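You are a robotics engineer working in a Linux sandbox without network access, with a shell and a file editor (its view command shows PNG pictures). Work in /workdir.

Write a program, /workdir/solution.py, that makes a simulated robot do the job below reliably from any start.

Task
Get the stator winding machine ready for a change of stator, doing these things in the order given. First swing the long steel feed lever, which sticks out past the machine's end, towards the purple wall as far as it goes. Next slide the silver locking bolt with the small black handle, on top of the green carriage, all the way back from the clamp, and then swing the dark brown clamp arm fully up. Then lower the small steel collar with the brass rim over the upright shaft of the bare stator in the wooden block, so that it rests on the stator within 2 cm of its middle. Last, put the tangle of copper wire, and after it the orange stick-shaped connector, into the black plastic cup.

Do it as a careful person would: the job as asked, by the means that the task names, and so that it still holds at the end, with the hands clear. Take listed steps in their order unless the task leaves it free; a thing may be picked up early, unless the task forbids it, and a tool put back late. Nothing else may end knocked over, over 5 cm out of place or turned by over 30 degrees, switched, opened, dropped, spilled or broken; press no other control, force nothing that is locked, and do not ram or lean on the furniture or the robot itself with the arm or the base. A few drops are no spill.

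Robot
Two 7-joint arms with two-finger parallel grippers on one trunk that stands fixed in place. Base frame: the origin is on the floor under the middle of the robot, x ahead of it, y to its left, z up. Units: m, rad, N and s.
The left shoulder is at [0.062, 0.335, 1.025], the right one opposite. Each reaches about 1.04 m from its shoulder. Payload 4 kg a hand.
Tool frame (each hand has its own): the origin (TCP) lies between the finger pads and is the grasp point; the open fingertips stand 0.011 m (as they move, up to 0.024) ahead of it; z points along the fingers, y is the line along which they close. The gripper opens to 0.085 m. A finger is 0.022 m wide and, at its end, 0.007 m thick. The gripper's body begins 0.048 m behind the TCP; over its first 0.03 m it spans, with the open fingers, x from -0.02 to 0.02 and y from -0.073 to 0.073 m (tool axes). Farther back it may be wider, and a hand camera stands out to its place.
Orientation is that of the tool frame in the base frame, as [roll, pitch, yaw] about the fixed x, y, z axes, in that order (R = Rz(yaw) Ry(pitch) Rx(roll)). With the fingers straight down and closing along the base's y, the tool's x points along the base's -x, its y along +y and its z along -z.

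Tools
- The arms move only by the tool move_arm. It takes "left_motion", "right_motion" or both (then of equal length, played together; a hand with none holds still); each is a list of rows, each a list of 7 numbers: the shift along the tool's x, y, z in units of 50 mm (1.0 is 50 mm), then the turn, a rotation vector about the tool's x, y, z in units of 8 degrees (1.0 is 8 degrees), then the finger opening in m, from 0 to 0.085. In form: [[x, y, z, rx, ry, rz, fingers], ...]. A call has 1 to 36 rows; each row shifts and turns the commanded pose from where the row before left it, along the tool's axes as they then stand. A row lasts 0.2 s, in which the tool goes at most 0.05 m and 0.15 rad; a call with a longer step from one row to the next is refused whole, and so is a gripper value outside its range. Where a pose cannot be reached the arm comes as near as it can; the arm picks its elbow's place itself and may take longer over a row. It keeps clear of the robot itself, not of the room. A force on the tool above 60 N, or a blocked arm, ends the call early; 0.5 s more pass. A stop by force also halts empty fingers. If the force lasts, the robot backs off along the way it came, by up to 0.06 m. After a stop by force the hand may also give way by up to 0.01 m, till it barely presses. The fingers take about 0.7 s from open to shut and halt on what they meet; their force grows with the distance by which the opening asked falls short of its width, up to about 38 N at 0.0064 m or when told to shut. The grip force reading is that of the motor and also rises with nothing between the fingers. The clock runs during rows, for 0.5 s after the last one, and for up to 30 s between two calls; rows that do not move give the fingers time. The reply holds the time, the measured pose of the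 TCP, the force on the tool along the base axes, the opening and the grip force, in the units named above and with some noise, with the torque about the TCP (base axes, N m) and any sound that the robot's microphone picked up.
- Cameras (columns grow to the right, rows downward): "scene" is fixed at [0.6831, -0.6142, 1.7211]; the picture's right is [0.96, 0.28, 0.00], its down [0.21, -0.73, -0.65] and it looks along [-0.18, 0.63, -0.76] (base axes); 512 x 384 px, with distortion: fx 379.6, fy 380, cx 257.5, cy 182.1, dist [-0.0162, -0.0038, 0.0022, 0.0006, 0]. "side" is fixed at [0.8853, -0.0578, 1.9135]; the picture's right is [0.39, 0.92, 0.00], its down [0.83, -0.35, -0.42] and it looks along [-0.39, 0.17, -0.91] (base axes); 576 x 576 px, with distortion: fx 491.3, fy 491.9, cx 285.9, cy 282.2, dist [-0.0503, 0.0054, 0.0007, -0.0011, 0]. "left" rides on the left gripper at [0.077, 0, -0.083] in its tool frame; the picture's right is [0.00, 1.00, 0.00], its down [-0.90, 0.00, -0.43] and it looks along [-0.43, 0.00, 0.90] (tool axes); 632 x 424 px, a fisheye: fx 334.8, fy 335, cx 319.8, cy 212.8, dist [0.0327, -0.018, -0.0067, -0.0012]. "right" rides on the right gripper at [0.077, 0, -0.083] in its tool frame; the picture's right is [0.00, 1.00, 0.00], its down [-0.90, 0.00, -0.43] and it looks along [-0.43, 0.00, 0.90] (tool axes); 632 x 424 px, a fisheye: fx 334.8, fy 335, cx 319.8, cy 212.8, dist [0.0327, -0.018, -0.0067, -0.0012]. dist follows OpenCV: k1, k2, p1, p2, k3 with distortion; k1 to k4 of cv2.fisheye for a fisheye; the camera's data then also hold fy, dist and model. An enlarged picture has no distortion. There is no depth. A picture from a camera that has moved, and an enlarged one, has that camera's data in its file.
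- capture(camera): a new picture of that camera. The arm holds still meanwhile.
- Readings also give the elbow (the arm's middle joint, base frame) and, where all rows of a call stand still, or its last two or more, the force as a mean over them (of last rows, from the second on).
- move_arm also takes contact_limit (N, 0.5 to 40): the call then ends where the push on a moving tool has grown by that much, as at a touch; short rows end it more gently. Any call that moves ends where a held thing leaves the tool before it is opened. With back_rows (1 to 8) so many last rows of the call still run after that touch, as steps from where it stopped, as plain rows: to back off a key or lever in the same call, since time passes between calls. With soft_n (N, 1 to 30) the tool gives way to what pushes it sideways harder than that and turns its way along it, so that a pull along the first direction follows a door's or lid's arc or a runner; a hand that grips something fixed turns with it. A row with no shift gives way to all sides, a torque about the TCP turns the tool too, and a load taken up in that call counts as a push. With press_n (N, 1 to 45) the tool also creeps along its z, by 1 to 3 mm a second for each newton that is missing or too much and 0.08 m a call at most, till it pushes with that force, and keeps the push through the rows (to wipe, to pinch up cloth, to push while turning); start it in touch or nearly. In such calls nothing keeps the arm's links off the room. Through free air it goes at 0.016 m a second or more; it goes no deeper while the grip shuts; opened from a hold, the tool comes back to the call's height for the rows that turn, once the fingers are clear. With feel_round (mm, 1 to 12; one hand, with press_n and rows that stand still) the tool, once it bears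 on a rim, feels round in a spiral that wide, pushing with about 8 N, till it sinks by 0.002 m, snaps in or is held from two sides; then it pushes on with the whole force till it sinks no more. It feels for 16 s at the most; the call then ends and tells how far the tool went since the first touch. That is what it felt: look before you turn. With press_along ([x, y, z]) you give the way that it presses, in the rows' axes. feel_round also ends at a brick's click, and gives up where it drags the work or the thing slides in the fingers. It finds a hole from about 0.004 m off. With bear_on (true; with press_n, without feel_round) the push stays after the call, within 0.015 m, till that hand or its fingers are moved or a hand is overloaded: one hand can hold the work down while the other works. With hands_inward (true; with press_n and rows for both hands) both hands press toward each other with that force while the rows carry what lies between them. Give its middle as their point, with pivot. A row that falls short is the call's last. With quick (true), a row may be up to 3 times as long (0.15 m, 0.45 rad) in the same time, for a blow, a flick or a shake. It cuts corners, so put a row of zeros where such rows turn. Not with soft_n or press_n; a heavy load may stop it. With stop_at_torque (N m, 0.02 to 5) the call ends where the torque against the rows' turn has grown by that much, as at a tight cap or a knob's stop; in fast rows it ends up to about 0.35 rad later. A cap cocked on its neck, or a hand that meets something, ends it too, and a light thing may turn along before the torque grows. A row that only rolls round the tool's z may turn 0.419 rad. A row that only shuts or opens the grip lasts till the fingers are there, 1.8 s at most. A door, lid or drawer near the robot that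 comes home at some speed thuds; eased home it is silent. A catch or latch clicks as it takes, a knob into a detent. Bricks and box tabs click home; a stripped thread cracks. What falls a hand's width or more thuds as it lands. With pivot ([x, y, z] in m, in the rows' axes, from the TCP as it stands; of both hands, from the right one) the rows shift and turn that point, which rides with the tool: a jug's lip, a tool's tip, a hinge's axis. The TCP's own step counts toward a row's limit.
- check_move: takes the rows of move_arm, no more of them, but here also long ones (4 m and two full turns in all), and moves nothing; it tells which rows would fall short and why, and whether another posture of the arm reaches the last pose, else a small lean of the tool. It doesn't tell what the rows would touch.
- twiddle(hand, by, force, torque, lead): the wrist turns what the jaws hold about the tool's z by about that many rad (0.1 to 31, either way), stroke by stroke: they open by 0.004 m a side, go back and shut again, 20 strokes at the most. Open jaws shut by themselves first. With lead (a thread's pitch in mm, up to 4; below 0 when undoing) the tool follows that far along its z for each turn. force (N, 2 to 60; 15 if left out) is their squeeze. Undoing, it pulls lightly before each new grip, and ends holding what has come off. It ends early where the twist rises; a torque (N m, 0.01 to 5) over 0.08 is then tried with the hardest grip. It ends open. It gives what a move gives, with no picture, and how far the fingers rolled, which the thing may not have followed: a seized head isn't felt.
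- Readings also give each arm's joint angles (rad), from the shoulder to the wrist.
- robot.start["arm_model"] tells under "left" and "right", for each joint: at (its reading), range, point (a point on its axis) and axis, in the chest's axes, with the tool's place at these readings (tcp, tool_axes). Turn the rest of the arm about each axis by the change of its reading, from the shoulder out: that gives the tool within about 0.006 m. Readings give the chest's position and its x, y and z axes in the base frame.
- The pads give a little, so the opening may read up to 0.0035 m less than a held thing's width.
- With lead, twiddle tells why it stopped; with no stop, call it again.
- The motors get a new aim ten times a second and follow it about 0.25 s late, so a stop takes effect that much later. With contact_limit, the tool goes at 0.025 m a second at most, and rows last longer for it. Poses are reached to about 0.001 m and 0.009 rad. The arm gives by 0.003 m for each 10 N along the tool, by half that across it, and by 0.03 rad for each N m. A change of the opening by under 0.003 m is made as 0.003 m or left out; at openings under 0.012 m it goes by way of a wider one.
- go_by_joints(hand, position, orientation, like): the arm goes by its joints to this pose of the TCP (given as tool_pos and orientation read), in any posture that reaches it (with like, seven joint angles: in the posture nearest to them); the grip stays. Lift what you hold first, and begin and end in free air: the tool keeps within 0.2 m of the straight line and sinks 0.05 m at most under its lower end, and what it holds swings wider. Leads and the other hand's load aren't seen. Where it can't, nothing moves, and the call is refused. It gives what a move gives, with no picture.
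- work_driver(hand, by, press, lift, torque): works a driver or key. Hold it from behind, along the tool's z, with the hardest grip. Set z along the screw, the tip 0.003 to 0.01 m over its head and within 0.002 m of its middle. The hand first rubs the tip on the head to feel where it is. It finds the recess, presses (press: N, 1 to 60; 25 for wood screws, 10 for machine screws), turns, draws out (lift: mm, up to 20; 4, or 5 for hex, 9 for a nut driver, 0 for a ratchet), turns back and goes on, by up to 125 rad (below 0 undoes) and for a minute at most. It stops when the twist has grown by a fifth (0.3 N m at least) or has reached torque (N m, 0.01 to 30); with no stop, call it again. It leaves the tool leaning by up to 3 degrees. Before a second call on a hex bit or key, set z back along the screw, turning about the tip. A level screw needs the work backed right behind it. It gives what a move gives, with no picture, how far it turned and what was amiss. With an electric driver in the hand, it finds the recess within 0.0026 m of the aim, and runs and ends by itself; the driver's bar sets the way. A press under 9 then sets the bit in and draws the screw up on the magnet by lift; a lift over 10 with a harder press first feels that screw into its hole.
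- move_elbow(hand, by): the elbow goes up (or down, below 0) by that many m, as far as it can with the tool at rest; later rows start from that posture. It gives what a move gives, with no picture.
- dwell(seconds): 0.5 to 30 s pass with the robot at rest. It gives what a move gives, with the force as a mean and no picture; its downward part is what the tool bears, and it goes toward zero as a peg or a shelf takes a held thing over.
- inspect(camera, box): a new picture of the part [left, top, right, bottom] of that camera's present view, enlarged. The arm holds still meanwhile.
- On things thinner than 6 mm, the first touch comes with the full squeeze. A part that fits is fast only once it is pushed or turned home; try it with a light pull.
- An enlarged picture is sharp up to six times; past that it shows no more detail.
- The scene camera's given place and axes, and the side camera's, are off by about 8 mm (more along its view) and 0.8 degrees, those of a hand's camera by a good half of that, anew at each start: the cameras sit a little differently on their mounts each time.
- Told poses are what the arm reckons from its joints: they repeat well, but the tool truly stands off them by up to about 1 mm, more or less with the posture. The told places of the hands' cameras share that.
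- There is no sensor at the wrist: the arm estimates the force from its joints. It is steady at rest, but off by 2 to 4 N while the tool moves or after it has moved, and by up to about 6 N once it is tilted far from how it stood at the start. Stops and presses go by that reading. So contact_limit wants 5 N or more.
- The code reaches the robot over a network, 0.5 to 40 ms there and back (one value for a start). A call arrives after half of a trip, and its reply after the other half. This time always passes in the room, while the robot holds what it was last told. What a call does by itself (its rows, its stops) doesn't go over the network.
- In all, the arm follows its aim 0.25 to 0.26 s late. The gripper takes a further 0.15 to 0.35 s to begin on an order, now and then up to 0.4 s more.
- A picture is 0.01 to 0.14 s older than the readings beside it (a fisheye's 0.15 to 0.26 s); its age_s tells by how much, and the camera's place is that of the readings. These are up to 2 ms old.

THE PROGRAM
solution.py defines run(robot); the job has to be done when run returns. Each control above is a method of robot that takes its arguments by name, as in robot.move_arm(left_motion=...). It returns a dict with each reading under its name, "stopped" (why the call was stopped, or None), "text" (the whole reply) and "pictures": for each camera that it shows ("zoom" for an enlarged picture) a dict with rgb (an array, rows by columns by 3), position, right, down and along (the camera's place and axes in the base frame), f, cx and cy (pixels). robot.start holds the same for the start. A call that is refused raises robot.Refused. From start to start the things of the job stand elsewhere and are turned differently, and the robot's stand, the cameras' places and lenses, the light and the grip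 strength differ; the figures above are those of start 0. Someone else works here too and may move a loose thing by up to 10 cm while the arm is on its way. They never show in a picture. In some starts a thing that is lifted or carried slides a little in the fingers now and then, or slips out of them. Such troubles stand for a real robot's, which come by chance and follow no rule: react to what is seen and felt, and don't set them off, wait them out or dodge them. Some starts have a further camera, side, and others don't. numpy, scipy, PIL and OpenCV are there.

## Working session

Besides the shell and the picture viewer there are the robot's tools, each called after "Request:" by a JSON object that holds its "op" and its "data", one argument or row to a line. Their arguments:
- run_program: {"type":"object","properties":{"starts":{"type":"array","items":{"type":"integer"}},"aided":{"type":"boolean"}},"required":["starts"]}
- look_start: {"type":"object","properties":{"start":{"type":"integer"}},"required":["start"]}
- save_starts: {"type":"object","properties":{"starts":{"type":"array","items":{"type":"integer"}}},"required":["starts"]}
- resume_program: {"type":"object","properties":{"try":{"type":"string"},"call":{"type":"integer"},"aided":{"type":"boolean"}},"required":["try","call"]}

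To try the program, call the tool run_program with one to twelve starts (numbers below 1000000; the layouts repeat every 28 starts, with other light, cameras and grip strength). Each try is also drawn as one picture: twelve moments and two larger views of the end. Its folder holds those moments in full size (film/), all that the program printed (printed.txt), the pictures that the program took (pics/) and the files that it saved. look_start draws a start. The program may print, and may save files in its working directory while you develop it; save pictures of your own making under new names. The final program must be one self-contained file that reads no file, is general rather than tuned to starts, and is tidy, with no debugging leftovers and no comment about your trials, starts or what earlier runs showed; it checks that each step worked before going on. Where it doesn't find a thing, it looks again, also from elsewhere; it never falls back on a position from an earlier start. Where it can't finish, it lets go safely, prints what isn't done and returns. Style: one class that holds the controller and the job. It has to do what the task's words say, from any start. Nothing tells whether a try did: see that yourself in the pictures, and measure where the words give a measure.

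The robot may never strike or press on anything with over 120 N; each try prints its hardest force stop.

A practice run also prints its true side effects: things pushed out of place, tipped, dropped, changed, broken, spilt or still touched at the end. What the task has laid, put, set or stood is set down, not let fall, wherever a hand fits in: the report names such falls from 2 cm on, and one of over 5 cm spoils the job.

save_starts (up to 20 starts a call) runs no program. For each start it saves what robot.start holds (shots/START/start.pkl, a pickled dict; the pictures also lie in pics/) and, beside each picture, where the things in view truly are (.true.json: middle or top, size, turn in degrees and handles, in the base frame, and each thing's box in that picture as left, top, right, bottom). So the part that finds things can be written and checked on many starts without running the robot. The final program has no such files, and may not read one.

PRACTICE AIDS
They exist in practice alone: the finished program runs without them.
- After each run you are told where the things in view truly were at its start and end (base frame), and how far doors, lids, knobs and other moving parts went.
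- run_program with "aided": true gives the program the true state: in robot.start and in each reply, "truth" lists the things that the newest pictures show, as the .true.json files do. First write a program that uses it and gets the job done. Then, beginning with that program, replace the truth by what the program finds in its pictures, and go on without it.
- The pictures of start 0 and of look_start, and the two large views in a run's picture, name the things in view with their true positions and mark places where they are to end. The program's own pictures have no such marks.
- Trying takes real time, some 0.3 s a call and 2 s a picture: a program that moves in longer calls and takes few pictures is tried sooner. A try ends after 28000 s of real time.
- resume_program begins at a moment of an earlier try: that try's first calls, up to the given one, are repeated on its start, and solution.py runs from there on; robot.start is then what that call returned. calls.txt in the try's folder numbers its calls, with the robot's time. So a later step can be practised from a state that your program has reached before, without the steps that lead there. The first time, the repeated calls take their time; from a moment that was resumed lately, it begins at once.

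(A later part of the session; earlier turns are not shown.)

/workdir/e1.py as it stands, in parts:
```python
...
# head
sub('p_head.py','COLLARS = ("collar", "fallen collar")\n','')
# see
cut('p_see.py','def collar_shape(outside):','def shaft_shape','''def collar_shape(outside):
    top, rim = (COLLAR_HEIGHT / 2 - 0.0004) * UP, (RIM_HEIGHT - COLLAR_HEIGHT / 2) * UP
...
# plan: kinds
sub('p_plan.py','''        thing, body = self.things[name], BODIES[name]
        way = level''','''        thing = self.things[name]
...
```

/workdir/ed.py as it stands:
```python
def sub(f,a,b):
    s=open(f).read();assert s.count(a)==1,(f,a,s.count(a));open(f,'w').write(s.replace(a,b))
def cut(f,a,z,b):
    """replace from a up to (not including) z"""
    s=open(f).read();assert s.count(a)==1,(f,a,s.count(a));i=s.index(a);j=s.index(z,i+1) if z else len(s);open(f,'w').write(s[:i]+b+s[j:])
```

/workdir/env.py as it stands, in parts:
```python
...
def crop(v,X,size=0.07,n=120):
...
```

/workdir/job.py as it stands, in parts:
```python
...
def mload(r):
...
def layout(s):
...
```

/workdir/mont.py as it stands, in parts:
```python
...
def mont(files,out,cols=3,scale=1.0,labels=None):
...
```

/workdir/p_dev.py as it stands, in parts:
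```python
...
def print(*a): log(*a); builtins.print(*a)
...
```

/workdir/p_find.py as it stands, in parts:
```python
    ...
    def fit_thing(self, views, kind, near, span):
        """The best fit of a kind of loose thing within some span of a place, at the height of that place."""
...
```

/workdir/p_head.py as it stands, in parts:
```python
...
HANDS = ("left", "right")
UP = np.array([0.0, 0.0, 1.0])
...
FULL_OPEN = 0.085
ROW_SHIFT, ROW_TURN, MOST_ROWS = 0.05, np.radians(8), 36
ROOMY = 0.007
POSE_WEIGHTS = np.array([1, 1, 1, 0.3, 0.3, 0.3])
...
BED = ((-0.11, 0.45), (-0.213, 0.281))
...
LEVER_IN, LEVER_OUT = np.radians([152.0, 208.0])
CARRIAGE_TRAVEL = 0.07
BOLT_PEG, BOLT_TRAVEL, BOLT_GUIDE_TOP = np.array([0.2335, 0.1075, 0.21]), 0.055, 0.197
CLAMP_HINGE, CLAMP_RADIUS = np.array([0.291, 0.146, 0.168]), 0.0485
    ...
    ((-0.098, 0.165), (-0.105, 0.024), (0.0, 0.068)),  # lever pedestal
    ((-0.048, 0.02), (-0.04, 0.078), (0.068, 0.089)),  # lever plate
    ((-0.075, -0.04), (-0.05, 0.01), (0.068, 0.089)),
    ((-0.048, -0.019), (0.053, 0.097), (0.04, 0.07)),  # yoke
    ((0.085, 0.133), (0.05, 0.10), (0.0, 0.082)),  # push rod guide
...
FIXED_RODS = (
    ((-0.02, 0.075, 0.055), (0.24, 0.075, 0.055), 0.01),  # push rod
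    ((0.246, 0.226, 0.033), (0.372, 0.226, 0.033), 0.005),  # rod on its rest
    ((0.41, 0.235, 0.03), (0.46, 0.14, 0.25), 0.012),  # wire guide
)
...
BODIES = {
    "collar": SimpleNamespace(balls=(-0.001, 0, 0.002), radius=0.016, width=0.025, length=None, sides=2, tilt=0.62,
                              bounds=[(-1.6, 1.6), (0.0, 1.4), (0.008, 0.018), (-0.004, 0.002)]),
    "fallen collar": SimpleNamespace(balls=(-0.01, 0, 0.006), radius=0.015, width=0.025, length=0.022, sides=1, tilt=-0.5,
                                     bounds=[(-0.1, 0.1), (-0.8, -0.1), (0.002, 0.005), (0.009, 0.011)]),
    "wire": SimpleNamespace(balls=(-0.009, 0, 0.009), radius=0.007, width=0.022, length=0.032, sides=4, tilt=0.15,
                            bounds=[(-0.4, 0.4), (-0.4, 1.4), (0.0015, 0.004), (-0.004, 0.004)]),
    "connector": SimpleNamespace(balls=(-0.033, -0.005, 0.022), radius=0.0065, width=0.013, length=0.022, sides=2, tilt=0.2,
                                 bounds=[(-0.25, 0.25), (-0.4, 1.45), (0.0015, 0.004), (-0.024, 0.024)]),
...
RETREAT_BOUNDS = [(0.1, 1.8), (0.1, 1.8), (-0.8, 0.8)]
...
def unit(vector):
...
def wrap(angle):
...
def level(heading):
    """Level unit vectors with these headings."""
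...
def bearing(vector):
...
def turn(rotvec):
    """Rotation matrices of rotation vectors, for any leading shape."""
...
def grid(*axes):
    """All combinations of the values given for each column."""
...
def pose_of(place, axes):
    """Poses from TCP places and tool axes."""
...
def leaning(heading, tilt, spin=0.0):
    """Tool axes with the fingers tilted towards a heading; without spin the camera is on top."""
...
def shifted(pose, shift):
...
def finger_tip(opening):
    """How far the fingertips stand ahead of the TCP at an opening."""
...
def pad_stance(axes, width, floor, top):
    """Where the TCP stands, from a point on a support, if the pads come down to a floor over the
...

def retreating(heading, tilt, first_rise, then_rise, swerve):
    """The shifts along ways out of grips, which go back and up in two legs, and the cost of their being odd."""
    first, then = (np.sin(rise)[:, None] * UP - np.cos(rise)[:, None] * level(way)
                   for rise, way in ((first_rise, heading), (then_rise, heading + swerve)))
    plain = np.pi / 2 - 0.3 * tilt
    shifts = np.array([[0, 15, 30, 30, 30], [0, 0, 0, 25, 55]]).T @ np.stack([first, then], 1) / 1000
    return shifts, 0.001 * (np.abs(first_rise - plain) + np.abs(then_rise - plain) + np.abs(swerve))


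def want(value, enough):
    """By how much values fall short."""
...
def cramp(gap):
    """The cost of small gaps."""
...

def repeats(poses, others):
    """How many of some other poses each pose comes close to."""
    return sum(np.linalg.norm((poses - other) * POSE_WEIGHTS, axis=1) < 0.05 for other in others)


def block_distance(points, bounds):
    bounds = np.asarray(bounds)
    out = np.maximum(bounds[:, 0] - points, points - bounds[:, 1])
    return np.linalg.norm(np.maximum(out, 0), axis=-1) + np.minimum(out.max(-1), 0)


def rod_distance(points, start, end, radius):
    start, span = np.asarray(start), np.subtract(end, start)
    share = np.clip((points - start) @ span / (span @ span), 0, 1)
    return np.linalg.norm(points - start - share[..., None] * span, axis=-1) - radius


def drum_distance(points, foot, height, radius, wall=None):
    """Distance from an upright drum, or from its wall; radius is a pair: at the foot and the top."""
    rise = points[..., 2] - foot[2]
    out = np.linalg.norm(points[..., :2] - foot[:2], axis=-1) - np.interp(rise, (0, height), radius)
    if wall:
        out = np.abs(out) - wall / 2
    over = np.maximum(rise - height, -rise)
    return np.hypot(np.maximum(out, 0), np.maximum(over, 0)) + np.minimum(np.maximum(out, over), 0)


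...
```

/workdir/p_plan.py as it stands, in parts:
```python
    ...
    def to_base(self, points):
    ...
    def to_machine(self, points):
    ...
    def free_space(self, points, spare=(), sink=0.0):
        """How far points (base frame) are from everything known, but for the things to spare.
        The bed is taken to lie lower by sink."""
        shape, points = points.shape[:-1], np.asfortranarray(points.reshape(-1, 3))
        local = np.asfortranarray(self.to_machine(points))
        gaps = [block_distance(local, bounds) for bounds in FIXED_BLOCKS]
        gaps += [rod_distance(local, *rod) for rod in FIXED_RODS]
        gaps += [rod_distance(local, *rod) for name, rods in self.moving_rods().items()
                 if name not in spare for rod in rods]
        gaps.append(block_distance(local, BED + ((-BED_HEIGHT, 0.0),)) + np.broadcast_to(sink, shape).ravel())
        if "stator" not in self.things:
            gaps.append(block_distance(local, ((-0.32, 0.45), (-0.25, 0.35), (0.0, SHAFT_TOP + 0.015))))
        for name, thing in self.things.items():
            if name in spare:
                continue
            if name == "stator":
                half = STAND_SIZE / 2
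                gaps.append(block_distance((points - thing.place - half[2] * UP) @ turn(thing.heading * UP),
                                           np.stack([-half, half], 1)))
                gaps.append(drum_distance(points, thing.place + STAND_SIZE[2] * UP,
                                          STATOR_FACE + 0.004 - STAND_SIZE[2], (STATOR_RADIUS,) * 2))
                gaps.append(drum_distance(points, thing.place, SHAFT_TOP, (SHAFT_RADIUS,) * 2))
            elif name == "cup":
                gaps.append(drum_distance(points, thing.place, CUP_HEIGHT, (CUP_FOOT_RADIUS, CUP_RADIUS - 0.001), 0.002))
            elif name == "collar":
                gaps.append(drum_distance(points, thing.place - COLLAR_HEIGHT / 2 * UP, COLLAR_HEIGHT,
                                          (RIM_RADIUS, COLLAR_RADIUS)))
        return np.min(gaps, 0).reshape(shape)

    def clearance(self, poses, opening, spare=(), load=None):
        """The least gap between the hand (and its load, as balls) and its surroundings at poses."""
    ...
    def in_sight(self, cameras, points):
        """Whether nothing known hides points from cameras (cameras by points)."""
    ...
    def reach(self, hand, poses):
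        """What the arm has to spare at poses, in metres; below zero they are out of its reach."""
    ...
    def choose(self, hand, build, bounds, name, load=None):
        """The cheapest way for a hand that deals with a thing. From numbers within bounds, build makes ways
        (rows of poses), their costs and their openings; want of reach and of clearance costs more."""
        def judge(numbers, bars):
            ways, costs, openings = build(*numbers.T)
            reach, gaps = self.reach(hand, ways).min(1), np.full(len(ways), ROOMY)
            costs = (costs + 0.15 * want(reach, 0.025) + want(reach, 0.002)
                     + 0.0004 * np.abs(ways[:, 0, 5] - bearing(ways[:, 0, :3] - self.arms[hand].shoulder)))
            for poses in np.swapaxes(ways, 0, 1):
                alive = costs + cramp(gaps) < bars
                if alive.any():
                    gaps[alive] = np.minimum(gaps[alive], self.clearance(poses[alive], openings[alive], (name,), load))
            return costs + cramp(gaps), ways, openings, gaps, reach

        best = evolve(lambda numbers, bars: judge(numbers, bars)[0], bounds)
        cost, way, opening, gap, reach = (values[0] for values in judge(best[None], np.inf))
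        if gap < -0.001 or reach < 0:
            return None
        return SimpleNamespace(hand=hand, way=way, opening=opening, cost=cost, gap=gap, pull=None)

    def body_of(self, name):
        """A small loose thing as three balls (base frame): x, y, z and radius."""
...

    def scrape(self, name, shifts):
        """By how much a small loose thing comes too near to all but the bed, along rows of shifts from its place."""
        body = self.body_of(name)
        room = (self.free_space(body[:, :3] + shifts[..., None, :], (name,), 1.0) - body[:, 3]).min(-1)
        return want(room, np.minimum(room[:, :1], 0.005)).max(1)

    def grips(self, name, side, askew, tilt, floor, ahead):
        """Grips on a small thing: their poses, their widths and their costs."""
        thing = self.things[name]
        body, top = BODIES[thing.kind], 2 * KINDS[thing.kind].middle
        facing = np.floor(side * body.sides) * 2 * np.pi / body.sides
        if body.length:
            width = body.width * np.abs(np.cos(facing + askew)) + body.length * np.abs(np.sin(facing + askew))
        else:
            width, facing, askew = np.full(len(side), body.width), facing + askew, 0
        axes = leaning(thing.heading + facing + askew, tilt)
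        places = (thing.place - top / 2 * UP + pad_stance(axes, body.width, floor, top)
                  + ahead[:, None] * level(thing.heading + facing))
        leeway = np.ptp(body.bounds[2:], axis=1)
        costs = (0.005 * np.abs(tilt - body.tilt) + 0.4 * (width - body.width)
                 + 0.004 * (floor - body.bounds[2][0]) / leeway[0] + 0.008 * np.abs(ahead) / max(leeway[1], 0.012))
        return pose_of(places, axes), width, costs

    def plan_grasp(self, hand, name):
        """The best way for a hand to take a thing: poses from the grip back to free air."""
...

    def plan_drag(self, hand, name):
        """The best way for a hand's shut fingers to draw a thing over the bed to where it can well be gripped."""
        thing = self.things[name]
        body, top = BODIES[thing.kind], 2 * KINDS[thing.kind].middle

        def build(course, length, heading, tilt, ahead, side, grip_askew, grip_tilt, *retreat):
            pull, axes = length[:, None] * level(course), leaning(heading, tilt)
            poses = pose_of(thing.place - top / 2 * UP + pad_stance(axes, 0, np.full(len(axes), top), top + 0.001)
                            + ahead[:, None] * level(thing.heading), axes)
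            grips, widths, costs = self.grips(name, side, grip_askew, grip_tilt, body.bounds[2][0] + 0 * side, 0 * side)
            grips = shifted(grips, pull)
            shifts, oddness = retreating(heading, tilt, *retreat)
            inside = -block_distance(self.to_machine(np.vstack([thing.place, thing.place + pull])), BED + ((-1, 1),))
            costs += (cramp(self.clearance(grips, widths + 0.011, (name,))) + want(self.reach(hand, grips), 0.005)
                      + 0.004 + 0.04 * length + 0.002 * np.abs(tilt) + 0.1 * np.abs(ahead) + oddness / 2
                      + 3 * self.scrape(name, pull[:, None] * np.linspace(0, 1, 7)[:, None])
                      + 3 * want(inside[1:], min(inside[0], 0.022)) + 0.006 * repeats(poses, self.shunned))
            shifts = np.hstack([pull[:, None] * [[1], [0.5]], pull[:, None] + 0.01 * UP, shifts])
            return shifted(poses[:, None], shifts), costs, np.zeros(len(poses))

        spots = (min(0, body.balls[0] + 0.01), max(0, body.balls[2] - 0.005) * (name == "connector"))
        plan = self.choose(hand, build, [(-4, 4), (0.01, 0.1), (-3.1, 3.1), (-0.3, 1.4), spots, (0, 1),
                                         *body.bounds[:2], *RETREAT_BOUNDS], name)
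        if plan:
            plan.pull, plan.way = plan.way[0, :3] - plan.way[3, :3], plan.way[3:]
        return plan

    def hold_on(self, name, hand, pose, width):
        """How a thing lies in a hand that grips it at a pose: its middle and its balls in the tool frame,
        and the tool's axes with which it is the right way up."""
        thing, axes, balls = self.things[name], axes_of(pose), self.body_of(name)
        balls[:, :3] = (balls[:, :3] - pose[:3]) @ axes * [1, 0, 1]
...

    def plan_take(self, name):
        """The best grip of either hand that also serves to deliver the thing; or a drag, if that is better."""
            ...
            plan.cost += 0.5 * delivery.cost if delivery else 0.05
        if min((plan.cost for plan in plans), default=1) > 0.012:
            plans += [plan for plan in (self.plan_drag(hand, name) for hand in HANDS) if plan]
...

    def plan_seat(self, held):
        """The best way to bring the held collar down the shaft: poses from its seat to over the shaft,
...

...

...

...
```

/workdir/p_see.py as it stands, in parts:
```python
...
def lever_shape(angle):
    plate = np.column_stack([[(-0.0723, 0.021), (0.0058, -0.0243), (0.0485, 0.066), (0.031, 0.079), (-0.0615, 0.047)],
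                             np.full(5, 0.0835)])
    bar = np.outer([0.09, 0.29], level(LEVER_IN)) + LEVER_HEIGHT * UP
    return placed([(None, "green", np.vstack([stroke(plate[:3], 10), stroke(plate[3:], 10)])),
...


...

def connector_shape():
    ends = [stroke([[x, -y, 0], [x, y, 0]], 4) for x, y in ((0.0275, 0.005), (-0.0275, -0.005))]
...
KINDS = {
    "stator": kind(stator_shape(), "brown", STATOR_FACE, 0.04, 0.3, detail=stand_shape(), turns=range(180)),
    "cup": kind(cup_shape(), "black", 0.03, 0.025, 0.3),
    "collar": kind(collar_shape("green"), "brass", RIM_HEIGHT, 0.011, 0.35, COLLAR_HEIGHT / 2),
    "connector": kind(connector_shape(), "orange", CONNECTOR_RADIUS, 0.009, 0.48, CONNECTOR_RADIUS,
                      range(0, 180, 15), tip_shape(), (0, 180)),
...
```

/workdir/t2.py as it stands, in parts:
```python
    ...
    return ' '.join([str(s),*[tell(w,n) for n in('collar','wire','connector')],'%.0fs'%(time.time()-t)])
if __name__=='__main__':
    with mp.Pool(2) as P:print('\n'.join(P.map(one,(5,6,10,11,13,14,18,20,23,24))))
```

```bash
cd /workdir && cat > e2.py <<'EOF'
from ed import *
sub('p_head.py','''    ((-0.048, 0.02), (-0.04, 0.078), (0.068, 0.089)),  # lever plate
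    ((-0.075, -0.04), (-0.05, 0.01), (0.068, 0.089)),
''','')
sub('p_head.py','''CARRIAGE_TRAVEL = 0.07
''','''LEVER_PLATE = np.array([(-0.0723, 0.021), (0.0058, -0.0243), (0.0485, 0.066), (0.031, 0.079), (-0.0615, 0.047)])
''')
sub('p_head.py','''def rod_distance(''','''def plate_distance(points, corners, heights):
    """Distance from a level plate whose corners run anticlockwise."""
    outward = unit(np.roll(corners, -1, 0) - corners) @ [[0, -1], [1, 0]]
    out = (points[..., :2] @ outward.T - (corners * outward).sum(1)).max(-1)
    return solid_distance(out, np.maximum(heights[0] - points[..., 2], points[..., 2] - heights[1]))


def rod_distance(''')
sub('p_head.py','''def block_distance(''','''def solid_distance(out, over):
    """Distance from an upright solid, of points that lie out of its outline and over its ends by so much."""
    return np.hypot(np.maximum(out, 0), np.maximum(over, 0)) + np.minimum(np.maximum(out, over), 0)


def block_distance(''')
sub('p_head.py','''    over = np.maximum(rise - height, -rise)
    return np.hypot(np.maximum(out, 0), np.maximum(over, 0)) + np.minimum(np.maximum(out, over), 0)
''','''    return solid_distance(out, np.maximum(rise - height, -rise))
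''')
sub('p_plan.py','''        gaps += [rod_distance(local, *rod) for rod in FIXED_RODS]
''','''        gaps += [rod_distance(local, *rod) for rod in FIXED_RODS]
        gaps.append(plate_distance(local @ turn((self.machine.lever - LEVER_IN) * UP), LEVER_PLATE, (0.068, 0.089)))
''')
sub('p_see.py','''    plate = np.column_stack([[(-0.0723, 0.021), (0.0058, -0.0243), (0.0485, 0.066), (0.031, 0.079), (-0.0615, 0.047)],
                             np.full(5, 0.0835)])
''','''    plate = np.column_stack([LEVER_PLATE, np.full(5, 0.0835)])
''')
EOF
python3 e2.py; grep -n CARRIAGE_TRAVEL p_*.py | grep -v old; cat > t6.py <<'EOF'
from t2 import *
def put(s,u,v,h=0):
    w=layout(s);del w.things['collar'],w.things['wire'];w.things['connector'].place=w.to_base([u,v,0.0065]);w.things['connector'].heading=np.pi/4+h;return w
def press(w,hand,spin,opening):
    th=w.things['connector']
    def build(heading,tilt,sp,ahead,op,*retreat):
        axes=leaning(heading,tilt,sp);op=np.abs(op)*1;sg=np.where(axes[:,2,1]>0,-1,1)
        tip=np.stack([0*op,sg*(op/2+0.0035)*(op>0),finger_tip(op)],1);C=grid((-0.011,0.011),(-0.0035,0.0035),(0,))
        low=((C@np.swapaxes(axes,1,2))[...,2]).min(1)
        poses=pose_of(th.place+0.0065*UP+ahead[:,None]*level(th.heading)-np.einsum('nij,nj->ni',axes,tip)-low[:,None]*UP,axes)
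        shifts,odd=retreating(heading,tilt,*retreat)
        return shifted(poses[:,None],shifts),odd/2+0.001*tilt,op
    return w.choose(hand,build,[(-4,4),(0,1.5),(-spin,spin),(-0.023,0.022),(0,opening),*RETREAT_BOUNDS],'connector')
def d2(g):
    if not g:return '     -      '
    p=g.way[0];return f"{g.hand[0]}{wrap(bearing(p[3:5])-np.pi/4)*57.3:4.0f}/{np.linalg.norm(p[3:5])*57.3:2.0f}/{wrap(p[5]-bearing(p[3:5]))*57.3:4.0f} o{g.opening*1e3:.0f} g{g.gap*1e3:.0f}"
def go(a):
    w=put(*a);o=f'{a} '
    for spin,op in((0,0),(2,0),(2,0.085)):
        P=[p for p in(press(w,h,spin,op) for h in HANDS) if p];o+=' | '+d2(min(P,key=lambda p:p.cost,default=None))
    return o
if __name__=='__main__':
    with mp.Pool(2) as P:
        for l in P.imap(go,[(s,u,v) for s in(19,20,17) for u in(-0.015,0.01) for v in(0.04,0.057,0.075,0.092)]):print(l,flush=True)
EOF
time python3 t6.py
```

```text
(19, -0.015, 0.04)  | l -21/86/   0 o0 g2 | l -23/69/ -54 o0 g6 | l -24/50/ -65 o85 g6
(19, -0.015, 0.057)  | l  -5/86/   0 o0 g4 | l   1/63/ -90 o0 g6 | l   6/44/ -89 o83 g7
(19, -0.015, 0.075)  | l   2/86/   0 o0 g4 | l   0/64/ -90 o0 g6 | l   8/47/ -91 o85 g7
(19, -0.015, 0.092)  | r  14/86/   0 o0 g4 | l-143/48/  76 o0 g7 | l  11/50/ -89 o85 g7
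(19, 0.01, 0.04)  |      -       | l-151/12/  51 o0 g-0 | l -14/71/ -64 o82 g6
(19, 0.01, 0.057)  |      -       |      -       | r -45/ 0/  45 o32 g3
(19, 0.01, 0.075)  |      -       | l-123/59/  66 o0 g4 | l-111/35/  97 o41 g7
(19, 0.01, 0.092)  | l -90/16/   0 o0 g1 | l-131/33/  55 o0 g7 | r-111/19/  94 o45 g7
(20, -0.015, 0.04)  | l -22/86/   0 o0 g3 | l -23/69/ -54 o0 g6 | l -31/55/ -73 o84 g7
(20, -0.015, 0.057)  | l  -5/86/   0 o0 g4 | l  -2/64/ -88 o0 g6 | l  -3/50/ -86 o83 g7
(20, -0.015, 0.075)  | l  -1/86/   0 o0 g4 | l  -0/63/ -90 o0 g6 | l  -1/48/ -87 o85 g7
(20, -0.015, 0.092)  | r  14/86/   0 o0 g4 | l  -2/63/ -90 o0 g6 | l   5/47/ -91 o85 g7
(20, 0.01, 0.04)  |      -       |      -       | l -12/65/ -69 o79 g4
(20, 0.01, 0.057)  |      -       |      -       | l  -1/70/ -80 o85 g6
(20, 0.01, 0.075)  |      -       | l-124/60/  67 o0 g4 | l-121/60/ 111 o54 g7
(20, 0.01, 0.092)  | l -92/14/   0 o0 g-0 | l-129/35/  75 o0 g7 | l-134/38/  70 o0 g7
(17, -0.015, 0.04)  | l -23/86/   0 o0 g5 | l -20/67/ -62 o0 g5 | l -33/56/ -65 o79 g7
(17, -0.015, 0.057)  | r  -4/86/   0 o0 g4 | r   2/63/ -89 o0 g6 | r   6/45/ -89 o85 g7
(17, -0.015, 0.075)  | r   2/86/   0 o0 g4 | r  18/67/-113 o0 g5 | r  20/55/ -85 o85 g7
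(17, -0.015, 0.092)  | r  14/86/   0 o0 g4 | l -11/63/ -87 o0 g6 | r  28/69/ -69 o56 g7
(17, 0.01, 0.04)  |      -       | r-126/ 7/  23 o0 g-1 | l -20/70/ -87 o85 g5
(17, 0.01, 0.057)  |      -       |      -       | r   4/70/ -76 o85 g6
(17, 0.01, 0.075)  |      -       |      -       | l -13/71/ -78 o63 g6
(17, 0.01, 0.092)  | r   3/86/   0 o0 g1 | l-143/25/  62 o0 g-0 | r   2/69/ -89 o82 g7
real	2m18.928s
user	4m23.383s
sys	0m8.928s
```

```bash
cd /workdir && grep -h "find connector" runs/029_start47/log.txt runs/029_start48/log.txt | cut -c1-140 | sed 's/TRUE.*tilt90//'
```

```text
* find connector True <c[ 0.5431 -0.0932  0.8565] h45 q1.56>  err[5.1 3.8 0.5] 
* find connector False   
* find connector False   
* find connector False   
* find connector False   
* find connector False   
* find connector False   
* find connector False   
* find connector False   
* find connector True <c[ 0.6243 -0.0516  0.8565] h42 q1.20>  err[5.3 2.4 0.5] 
* find connector False   
* find connector False   
* find connector True <c[ 0.624  -0.0499  0.8565] h45 q1.03>  err[5.  4.1 0.5] 
* find connector True <c[ 0.623  -0.0514  0.8565] h44 q1.27>  err[4.  2.6 0.5] 
* find connector True <c[ 0.6235 -0.0498  0.8565] h45 q1.28>  err[4.5 4.2 0.5] 
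* find connector True <c[ 0.6237 -0.0501  0.8565] h223 q1.13>  err[4.7 3.9 0.5] 
* find connector True <c[ 0.6231 -0.0508  0.8565] h224 q1.12>  err[4.1 3.2 0.5] 
* find connector True <c[ 0.6233 -0.0504  0.8565] h224 q1.17>  err[4.3 3.6 0.5] 
* find connector False   
* find connector False   
* find connector True <c[ 0.6242 -0.0502  0.8565] h45 q1.37>  err[5.2 3.8 0.5] 
* find connector True <c[ 0.6239 -0.0504  0.8565] h44 q1.27>  err[4.9 3.6 0.5] 
* find connector True <c[ 0.6237 -0.0501  0.8565] h224 q1.11>  err[4.7 3.9 0.5] 
* find connector True <c[ 0.6235 -0.0504  0.8565] h223 q1.11>  err[4.5 3.6 0.5] 
* find connector False   
* find connector True <c[ 0.6222 -0.0504  0.8615] h43 q1.10>  err[3.2 3.6 5.5] 
* find connector True <c[ 0.6231 -0.0519  0.8565] h45 q1.48>  err[4.1 2.1 0.5] 
* find connector True <c[ 0.612  -0.0931  0.8565] h46 q1.76>  err[3.  3.9 0.5] 
* find connector True <c[ 0.6537 -0.0163  0.8565] h46 q1.17>  err[3.7 3.7 0.5] 
* find connector True <c[ 0.6524 -0.0191  0.8565] h46 q1.51>  err[2.4 0.9 0.5] 
* find connector True <c[ 0.6524 -0.0171  0.8565] h45 q1.59>  err[2.4 2.9 0.5] 
* find connector True <c[ 0.6519 -0.0184  0.8565] h46 q1.55>  err[1.9 1.6 0.5] 
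* find connector True <c[ 0.6515 -0.0177  0.8565] h46 q1.22>  err[1.5 2.3 0.5] 
* find connector True <c[ 0.6525 -0.0181  0.8565] h46 q1.47>  err[2.5 1.9 0.5] 
* find connector True <c[ 0.6523 -0.0167  0.8565] h45 q1.44>  err[2.3 3.3 0.5] 
* find connector True <c[ 0.6511 -0.0192  0.8565] h46 q1.50>  err[1.1 0.8 0.5] 
* find connector True <c[ 0.6519 -0.0176  0.8565] h47 q1.23>  err[1.9 2.4 0.5] 
* find connector True <c[ 0.6525 -0.0179  0.8565] h46 q1.48>  err[2.5 2.1 0.5] 
* find connector True <c[ 0.6522 -0.017   0.8565] h45 q1.61>  err[2.2 3.  0.5] 
* find connector True <c[ 0.6516 -0.019   0.8565] h45 q1.43>  err[1.6 1.  0.5] 
* find connector True <c[ 0.652  -0.017   0.8565] h45 q1.61>  err[2.  3.  0.5] 
```

```bash
cd /workdir && cat > t4.py <<'EOF'
from job import *
V,J=mload('029_start47')
X=np.array([0.622,-0.051,0.8565])
K=list(range(31,55))
J.things={'stator':SimpleNamespace(place=np.array([0.465,0.026,0.85]),heading=np.pi/4)}
mont([crop(V[k],X,0.14,200) for k in K],'v/a.png',6,1.0,[f'{k}{V[k].hand[0]} {(J.to_machine(V[k].place)*100).round().astype(int)} {J.in_sight(V[k].place[None],X[None])[0,0]*1} {J.fit_thing([V[k]],"connector",X,0.003).quality:.1f}' for k in K])
EOF
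python3 t4.py
```

```text
(no output)
```

View /workdir/v/a.png

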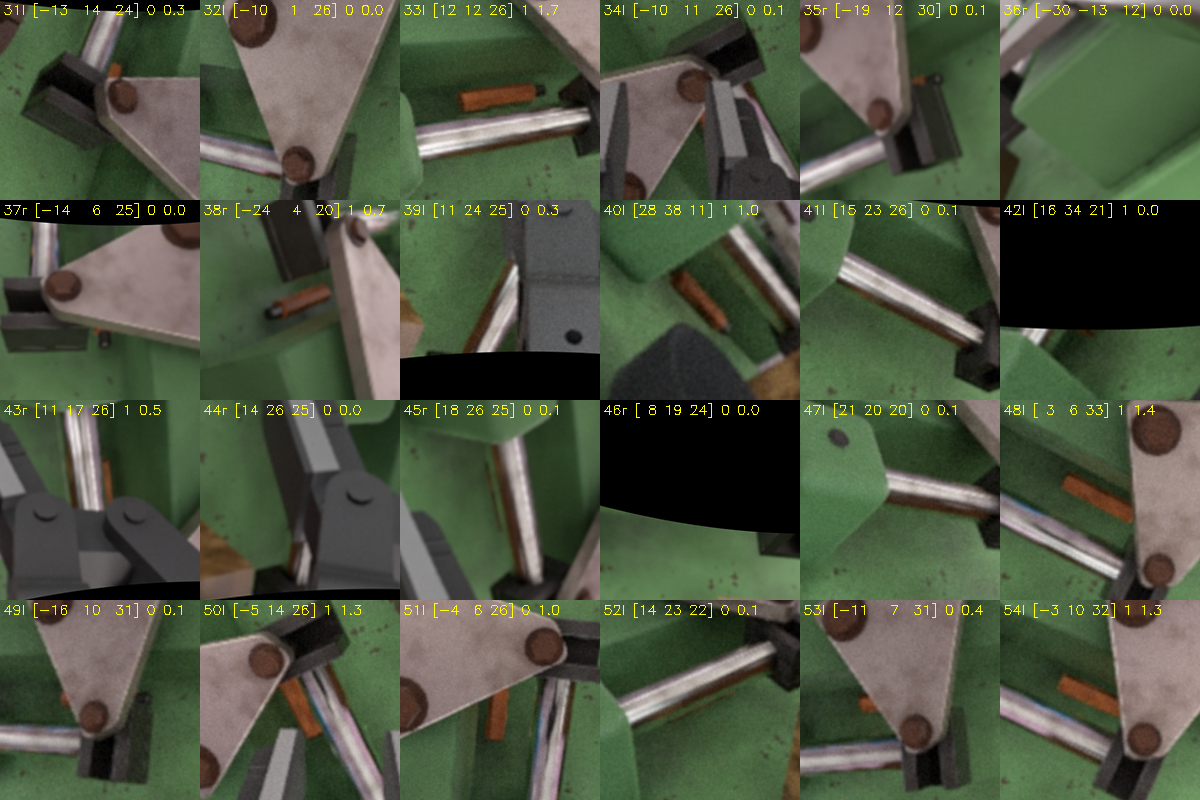

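```bash
cd /workdir && awk '/plan_take wire/{c++} c>=1' runs/029_start50/log.txt | head -42 | cut -c1-190
```

```text
* plan_take wire <left [0.685, 0.246, 0.886, -0.063, -0.005, 0.082] o0.000 gap7.0 c5.5 pull[-0.0161 -0.0116  0.    ]>   
  [128] t270 l n3 [0.5129, 0.1111, 1.0788] F[-1.3, -2.4, 0.0] o0.0285 g0.1 q[-0.0, 0.3, -0.1, 1.7, -0.7, 1.1, 0.7]   
  [129] t272 l n10 [0.666, 0.2345, 0.9661] F[-2.3, -2.7, 0.9] o0.0285 g0.1 q[0.2, 0.9, 0.2, 0.8, -0.2, 1.6, -0.2]   
  [131] snap 23 left ['watch:wire', 'take:wire', 'put_in_cup:wire']
* fit_thing wire <w[0.6895 0.2483 0.8555] h131 q1.29>   
* confirm wire True  TRUE [0.687, 0.249, 0.855] yaw-45.0 tilt0 err[ 2.5 -0.7  0.5] 
* watch wire True   
  [132] t275 l n3 [0.6658, 0.2346, 0.9662] F[-2.1, -2.2, 0.3] o0.0 g28.0 q[0.2, 0.9, 0.2, 0.8, -0.2, 1.6, -0.2]   
  [133] t278 l n3 [0.687, 0.2481, 0.9002] F[-0.7, -1.2, 1.1] o0.0 g28.2 q[0.2, 1.0, 0.2, 0.8, -0.2, 1.4, -0.1]   
  [134] t280 l n2 [0.6873, 0.2486, 0.8847] F[-3.2, -1.2, 5.2] o0.0 g24.9 q[0.2, 1.0, 0.2, 0.9, -0.2, 1.4, -0.1]   
  [135] t281 l n4 [0.6684, 0.2355, 0.9619] F[-1.6, -1.8, -1.2] o0.0 g28.3 q[0.2, 0.9, 0.2, 0.8, -0.2, 1.6, -0.1]   
* drag wire None   
* take wire False   
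* plan_take wire <left [0.685, 0.247, 0.886, -0.102, -0.033, 0.31] o0.000 gap7.0 c5.6 pull[-0.019  -0.0122  0.    ]>   
  [136] t291 l n3 [0.6685, 0.2356, 0.9617] F[-0.7, -2.9, -0.8] o0.0282 g0.1 q[0.2, 0.9, 0.2, 0.8, -0.2, 1.6, -0.1]   
  [137] t292 l n3 [0.6583, 0.2393, 0.9635] F[-0.2, -3.5, -2.8] o0.0282 g0.1 q[0.2, 0.9, 0.2, 0.8, -0.2, 1.6, -0.3]   
  [139] snap 24 left ['watch:wire', 'take:wire', 'put_in_cup:wire']
* fit_thing wire <w[0.6891 0.2483 0.8555] h133 q1.31>   
* confirm wire True  TRUE [0.687, 0.249, 0.855] yaw-45.0 tilt0 err[ 2.1 -0.7  0.5] 
* watch wire True   
  [140] t295 l n3 [0.6582, 0.2388, 0.9633] F[-1.1, -3.8, 0.0] o0.0 g28.2 q[0.2, 0.9, 0.2, 0.8, -0.2, 1.6, -0.4]   
  [141] t298 l n3 [0.6852, 0.2467, 0.9005] F[-1.0, -2.3, 0.2] o0.0 g27.9 q[0.2, 1.0, 0.2, 0.7, -0.2, 1.5, -0.3]   
  [142] t300 l n2 [0.6858, 0.2463, 0.8851] F[-0.1, -0.8, 0.7] o0.0 g24.5 q[0.2, 1.0, 0.3, 0.8, -0.3, 1.5, -0.3] stopped in row 2 (left hand): the force on the tool changed by as much as w  
  [143] t302 l n6 [0.6663, 0.2346, 0.8852] F[1.3, -0.3, 1.5] o0.0 g25.0 q[0.2, 0.9, 0.3, 0.9, -0.3, 1.4, -0.3]   
  [144] t302 l n1 [0.6663, 0.2347, 0.8925] F[-1.4, -1.7, -0.9] o0.0 g28.1 q[0.2, 0.9, 0.3, 0.9, -0.3, 1.4, -0.3]   
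  [145] t303 l n1 [0.6847, 0.246, 0.8944] F[-2.5, -1.4, -1.4] o0.0 g28.2 q[0.2, 1.0, 0.3, 0.8, -0.3, 1.5, -0.3]   
  [146] t304 l n4 [0.6588, 0.2395, 0.9629] F[-0.4, -2.8, -0.3] o0.0 g28.2 q[0.2, 0.9, 0.3, 0.8, -0.2, 1.6, -0.3]   
* drag wire None   
* take wire False   
* plan_take wire <left [0.668, 0.238, 0.877, 0.113, -0.122, -0.822] o0.033 gap7.0 c0.7 pullNone>   
  [147] t309 l n3 [0.6588, 0.2394, 0.9632] F[-0.3, -0.9, -0.2] o0.0368 g0.0 q[0.2, 0.9, 0.3, 0.8, -0.2, 1.6, -0.3]   
  [148] t313 l n14 [0.6635, 0.2418, 0.962] F[-1.8, -1.7, 0.0] o0.0368 g0.0 q[0.1, 0.7, -0.0, 1.2, -0.1, 1.2, 0.8]   
  [150] snap 25 left ['watch:wire', 'take:wire', 'put_in_cup:wire']
* fit_thing wire <w[0.6722 0.2354 0.8555] h140 q1.26>   
* confirm wire True  TRUE [0.67, 0.238, 0.855] yaw-45.0 tilt0 err[ 2.2 -2.6  0.5] 
* watch wire True   
  [151] t315 l n3 [0.6637, 0.2419, 0.9624] F[-1.8, -1.6, 0.1] o0.0326 g0.1 q[0.1, 0.7, -0.0, 1.2, -0.1, 1.2, 0.8]   
  [152] t318 l n2 [0.6694, 0.2388, 0.9071] F[-1.7, -2.1, -0.6] o0.0326 g0.1 q[0.1, 0.7, 0.0, 1.2, -0.1, 1.1, 0.8]   
  [154] snap 26 left ['watch:wire', 'take:wire', 'put_in_cup:wire']
* fit_thing wire <w[0.6727 0.2352 0.8555] h141 q1.21>   
* confirm wire True  TRUE [0.67, 0.238, 0.855] yaw-45.0 tilt0 err[ 2.7 -2.8  0.5] 
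* watch wire True   
```

```bash
cd /workdir && cat > e3.py <<'EOF'
from ed import *
sub('p_head.py','''def retreating(''','''def pressing_stance(axes, opening):
    """Where the TCP stands, from a point that the lower of the two fingertips presses on from above."""
    tip = grid(np.linspace(-0.011, 0.011, 7), (0, 0.007), (0,)) + np.column_stack([0 * opening, opening / 2, finger_tip(opening)])[:, None]
    tip[..., 1] *= np.where(axes[:, 2:, 1] > 0, -1, 1)
    tip = tip @ np.swapaxes(axes, 1, 2)
    shares = np.exp((tip[..., 2:].min(1, keepdims=True) - tip[..., 2:]) / 0.001)
    return -(tip * shares).sum(1) / shares.sum(1)


def retreating(''')
cut('p_plan.py','    def scrape(','    def grips(','''    def scrape(self, name, shifts):
        """The cost of a small loose thing's coming nearer to other things or to the edge of the bed,
        along rows of shifts from its place."""
        body = self.body_of(name)
        room = (self.free_space(body[:, :3] + shifts[..., None, :], (name,), 1.0) - body[:, 3]).min(-1)
        margin = -block_distance(self.to_machine(self.things[name].place + shifts), BED + ((-1, 1),))
        risk = want(room, 0.005) + want(margin, 0.018) + 0.25 * want(margin, 0.035)
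        return risk.max(1) - risk[:, 0]

''')
cut('p_plan.py','    def plan_drag(','    def hold_on(','''    def plan_drag(self, hand, name):
        """The best way for a fingertip to draw a thing over the bed to where the hand can well grip it."""
        thing = self.things[name]
        body, top = BODIES[thing.kind], thing.place + KINDS[thing.kind].middle * UP

        def build(course, length, heading, tilt, spin, opening, ahead, side, grip_askew, grip_tilt, *retreat):
            pull, axes, opening = length[:, None] * level(course), leaning(heading, tilt, spin), np.maximum(opening, 0)
            poses = pose_of(top + ahead[:, None] * level(thing.heading) + pressing_stance(axes, opening), axes)
            grips, widths, costs = self.grips(name, side, grip_askew, grip_tilt, body.bounds[2][0] + 0 * side, 0 * side)
            grips = shifted(grips, pull)
            shifts, oddness = retreating(heading, tilt, *retreat)
            costs += (cramp(self.clearance(grips, widths + 0.011, (name,))) + want(self.reach(hand, grips), 0.005)
                      + 0.004 + 0.04 * length + 0.001 * tilt + 0.03 * opening + 0.1 * np.abs(ahead) + oddness / 2
                      + 3 * self.scrape(name, pull[:, None] * np.linspace(0, 1, 7)[:, None])
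                      + 0.006 * repeats(poses, self.shunned))
            pulls = pull[:, None] * [[1], [0.5], [0]]
            shifts = np.hstack([pulls[:, :1] + HOVER * UP, pulls, shifts + HOVER * UP])
            return shifted(poses[:, None], shifts), costs, opening

        plan = self.choose(hand, build, [(-4, 4), (0.01, 0.11), (-4, 4), (0, 1.45), (-1.9, 1.9), (-0.04, FULL_OPEN), body.spots,
                                         (0, 1), *body.bounds[:2], *RETREAT_BOUNDS], name)
        if plan:
            plan.pull, plan.way = plan.way[1, :3] - plan.way[3, :3], plan.way[3:]
        return plan

''')
sub('p_head.py','ROOMY = 0.007','ROOMY, HOVER = 0.007, 0.006')
sub('p_head.py','length=None, sides=2, tilt=0.62,','length=None, sides=2, tilt=0.62, spots=(0, 0),')
sub('p_head.py','sides=1, tilt=-0.5,','sides=1, tilt=-0.5, spots=(0, 0),')
sub('p_head.py','sides=4, tilt=0.15,','sides=4, tilt=0.15, spots=(0, 0),')
sub('p_head.py','sides=2, tilt=0.2,','sides=2, tilt=0.2, spots=(-0.022, 0.02),')
EOF
python3 e3.py; cat > t7.py <<'EOF'
from t6 import *
def d3(g):return d2(g)+(f' c{g.cost*1e3:.0f} {(g.pull@AX*1000)[:2].round()}' if g else '')
def go(a):
    w=put(*a);t=time.time()
    return f'{a} '+' | '.join(d3(w.plan_drag(h,'connector')) for h in HANDS)+' %.0fs'%(time.time()-t)
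if __name__=='__main__':
    with mp.Pool(2) as P:
        for l in P.imap(go,[(s,u,v) for s in(19,20,17) for u in(-0.01,0.015) for v in(0.04,0.057,0.075,0.092)]):print(l,flush=True)
EOF
time python3 t7.py
```

```text
(19, -0.01, 0.04)      -       |      -       15s
(19, -0.01, 0.057) l  -1/74/ -65 o68 g4 c38 [-64.  24.] |      -       14s
(19, -0.01, 0.075)      -       |      -       13s
(19, -0.01, 0.092) l  -0/69/ -94 o76 g5 c29 [-43.   3.] |      -       13s
(19, 0.015, 0.04)      -       |      -       11s
(19, 0.015, 0.057)      -       |      -       14s
(19, 0.015, 0.075) l-120/37/ -63 o42 g3 c22 [16.  2.] |      -       13s
(19, 0.015, 0.092) l-111/28/  92 o0 g1 c42 [52. 35.] |      -       12s
(20, -0.01, 0.04)      -       | r -13/56/ -82 o78 g-1 c35 [-59.  52.] 12s
(20, -0.01, 0.057)      -       |      -       13s
(20, -0.01, 0.075)      -       |      -       13s
(20, -0.01, 0.092)      -       | r  12/66/ -87 o60 g4 c22 [-65.  -5.] 13s
(20, 0.015, 0.04)      -       |      -       9s
(20, 0.015, 0.057)      -       |      -       13s
(20, 0.015, 0.075)      -       |      -       11s
(20, 0.015, 0.092)      -       |      -       10s
(17, -0.01, 0.04) l -21/80/ -37 o0 g-0 c61 [-53.  37.] | r  -3/55/  89 o84 g-1 c33 [-55.  37.] 11s
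(17, -0.01, 0.057) l -15/71/ -82 o74 g4 c44 [-8.  6.] |      -       13s
(17, -0.01, 0.075)      -       | r   7/77/ -73 o59 g-0 c31 [-66.  30.] 12s
(17, -0.01, 0.092)      -       | r   8/60/ -98 o61 g2 c26 [-53.  15.] 13s
(17, 0.015, 0.04)      -       |      -       11s
(17, 0.015, 0.057)      -       |      -       13s
(17, 0.015, 0.075)      -       |      -       10s
(17, 0.015, 0.092)      -       |      -       8s
real	2m31.290s
user	4m31.523s
sys	0m16.520s
```

```bash
cd /workdir && cat > e4.py <<'EOF'
from ed import *
cut('p_plan.py','    def grips(','    def hold_on(','''    def plan_grasp(self, hand, name, courses=(0, 0), lengths=(0, 0)):
        """The best way for a hand to take a thing: poses from the grip back to free air.
        With bounds for a pull, the thing is taken to be drawn over the bed first."""
        thing = self.things[name]
        body, top = BODIES[thing.kind], 2 * KINDS[thing.kind].middle
        leeway = np.ptp(body.bounds[2:], axis=1)

        def build(course, length, side, askew, tilt, floor, ahead, play, *retreat):
            pull, facing = length[:, None] * level(course), np.floor(side * body.sides) * 2 * np.pi / body.sides
            if body.length:
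                width = body.width * np.abs(np.cos(facing + askew)) + body.length * np.abs(np.sin(facing + askew))
            else:
                width, facing, askew = np.full(len(side), body.width), facing + askew, 0
            axes = leaning(thing.heading + facing + askew, tilt)
            poses = pose_of(thing.place + pull - top / 2 * UP + pad_stance(axes, body.width, floor, top)
                            + ahead[:, None] * level(thing.heading + facing), axes)
            shifts, oddness = retreating(poses[:, 5], tilt, *retreat)
            journey = np.hstack([pull[:, None] * np.linspace(0, 0.8, 5)[:, None], pull[:, None] + shifts])
            costs = (0.005 * np.abs(tilt - body.tilt) + 0.4 * (width - body.width) + 0.6 * want(play, 0.011)
                     + 0.004 * (floor - body.bounds[2][0]) / leeway[0] + 0.008 * np.abs(ahead) / max(leeway[1], 0.012)
                     + 0.04 * length + oddness + 2 * self.scrape(name, journey) + 0.006 * repeats(poses, self.shunned))
            return shifted(poses[:, None], shifts), costs, width + play

        plan = self.choose(hand, build, [courses, lengths, (0, 1), *body.bounds, (0.006, 0.011), *RETREAT_BOUNDS], name)
        if plan and any(lengths):
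            plan.pull = plan.numbers[1] * level(plan.numbers[0])
        return plan

    def plan_drag(self, hand, name, grasp):
        """The best way for a fingertip to draw a thing over the bed as a later grasp needs it."""
        thing = self.things[name]
        top = thing.place + KINDS[thing.kind].middle * UP
        pulls = np.outer([1, 1, 0.67, 0.33, 0], grasp.pull) + np.outer([HOVER, 0, 0, 0, 0], UP)

        def build(heading, tilt, spin, opening, ahead, *retreat):
            axes, opening = leaning(heading, tilt, spin), np.maximum(opening, 0)
            poses = pose_of(top + ahead[:, None] * level(thing.heading) + pressing_stance(axes, opening), axes)
            shifts, oddness = retreating(heading, tilt, *retreat)
            costs = (grasp.cost + 0.004 + 0.001 * tilt + 0.03 * opening + 0.1 * np.abs(ahead) + oddness / 2
                     + 0.006 * repeats(poses, self.shunned))
            return shifted(poses[:, None], np.hstack([np.tile(pulls, (len(poses), 1, 1)), shifts + HOVER * UP])), costs, opening

        plan = self.choose(hand, build, [(-4, 4), (0, 1.45), (-1.9, 1.9), (-0.04, FULL_OPEN), BODIES[thing.kind].spots,
                                         *RETREAT_BOUNDS], name)
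        if plan:
            plan.pull, plan.way = grasp.pull, plan.way[len(pulls) - 1:]
        return plan

''')
sub('p_plan.py','cost=cost, gap=gap, pull=None)','cost=cost, gap=gap, numbers=best, pull=None)')
cut('p_plan.py','        if min((plan.cost for plan in plans), default=1) > 0.012:','    def plan_seat(','''        for courses, enough in zip([(-4, 4), *np.radians([(0, 90), (90, 180), (180, 270), (270, 360)])], (0.012, *4 * [0.02])):
            if plans and cheapest(plans).cost < enough:
                break
            grasp = cheapest(self.plan_grasp(hand, name, courses, (0.01, 0.11)) for hand in HANDS)
            if grasp and (not plans or grasp.cost + 0.006 < cheapest(plans).cost):
                plans += filter(None, (self.plan_drag(hand, name, grasp) for hand in HANDS))
        return cheapest(plans)

''')
sub('p_head.py','''def repeats(''','''def cheapest(plans):
    return min(filter(None, plans), key=lambda plan: plan.cost, default=None)


def repeats(''')
EOF
python3 e4.py; cat > t7.py <<'EOF'
from t6 import *
def d3(g):return d2(g)+(f' c{g.cost*1e3:.0f} {(g.pull@AX*1000)[:2].round() if g.pull is not None else ""}' if g else '')
def go(a):
    w=put(*a);t=time.time()
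    return f'{a} '+d3(w.plan_take('connector'))+' %.0fs'%(time.time()-t)
if __name__=='__main__':
    with mp.Pool(2) as P:
        for l in P.imap(go,[(s,u,v) for s in(19,20,17) for u in(-0.01,0.015) for v in(0.04,0.057,0.075,0.092)]):print(l,flush=True)
EOF
time timeout 570 python3 t7.py
```

```text
(19, -0.01, 0.04) l -12/70/ -88 o78 g4 c30 [-67.  32.] 78s
(19, -0.01, 0.057) l  -2/68/ -82 o83 g7 c27 [-72.  14.] 85s
(19, -0.01, 0.075) l-135/71/  71 o81 g3 c25 [58. 58.] 94s
(19, -0.01, 0.092) l-146/68/  80 o81 g5 c19 [91. 51.] 25s
(19, 0.015, 0.04)      -       70s
(19, 0.015, 0.057)      -       76s
(19, 0.015, 0.075) l-138/71/  76 o84 g4 c21 [60. 60.] 78s
(19, 0.015, 0.092) l-142/64/  76 o64 g6 c19 [60. 51.] 24s
(20, -0.01, 0.04) l -12/69/ -91 o85 g6 c25 [-69.  36.] 68s
(20, -0.01, 0.057) l  -2/68/ -83 o83 g7 c24 [-67.  17.] 71s
(20, -0.01, 0.075) l   0/69/ -90 o84 g7 c24 [-71.   5.] 62s
(20, -0.01, 0.092) l-146/62/  67 o0 g2 c24 [80. 41.] 71s
(20, 0.015, 0.04) l -21/73/ -85 o76 g2 c32 [-96.  35.] 66s
(20, 0.015, 0.057)      -       73s
(20, 0.015, 0.075) l-137/67/  75 o61 g1 c27 [53. 59.] 75s
(20, 0.015, 0.092) l-128/35/  99 o0 g3 c20 [42. 42.] 62s
real	9m30.022s
user	0m1.475s
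sys	0m0.224s
```

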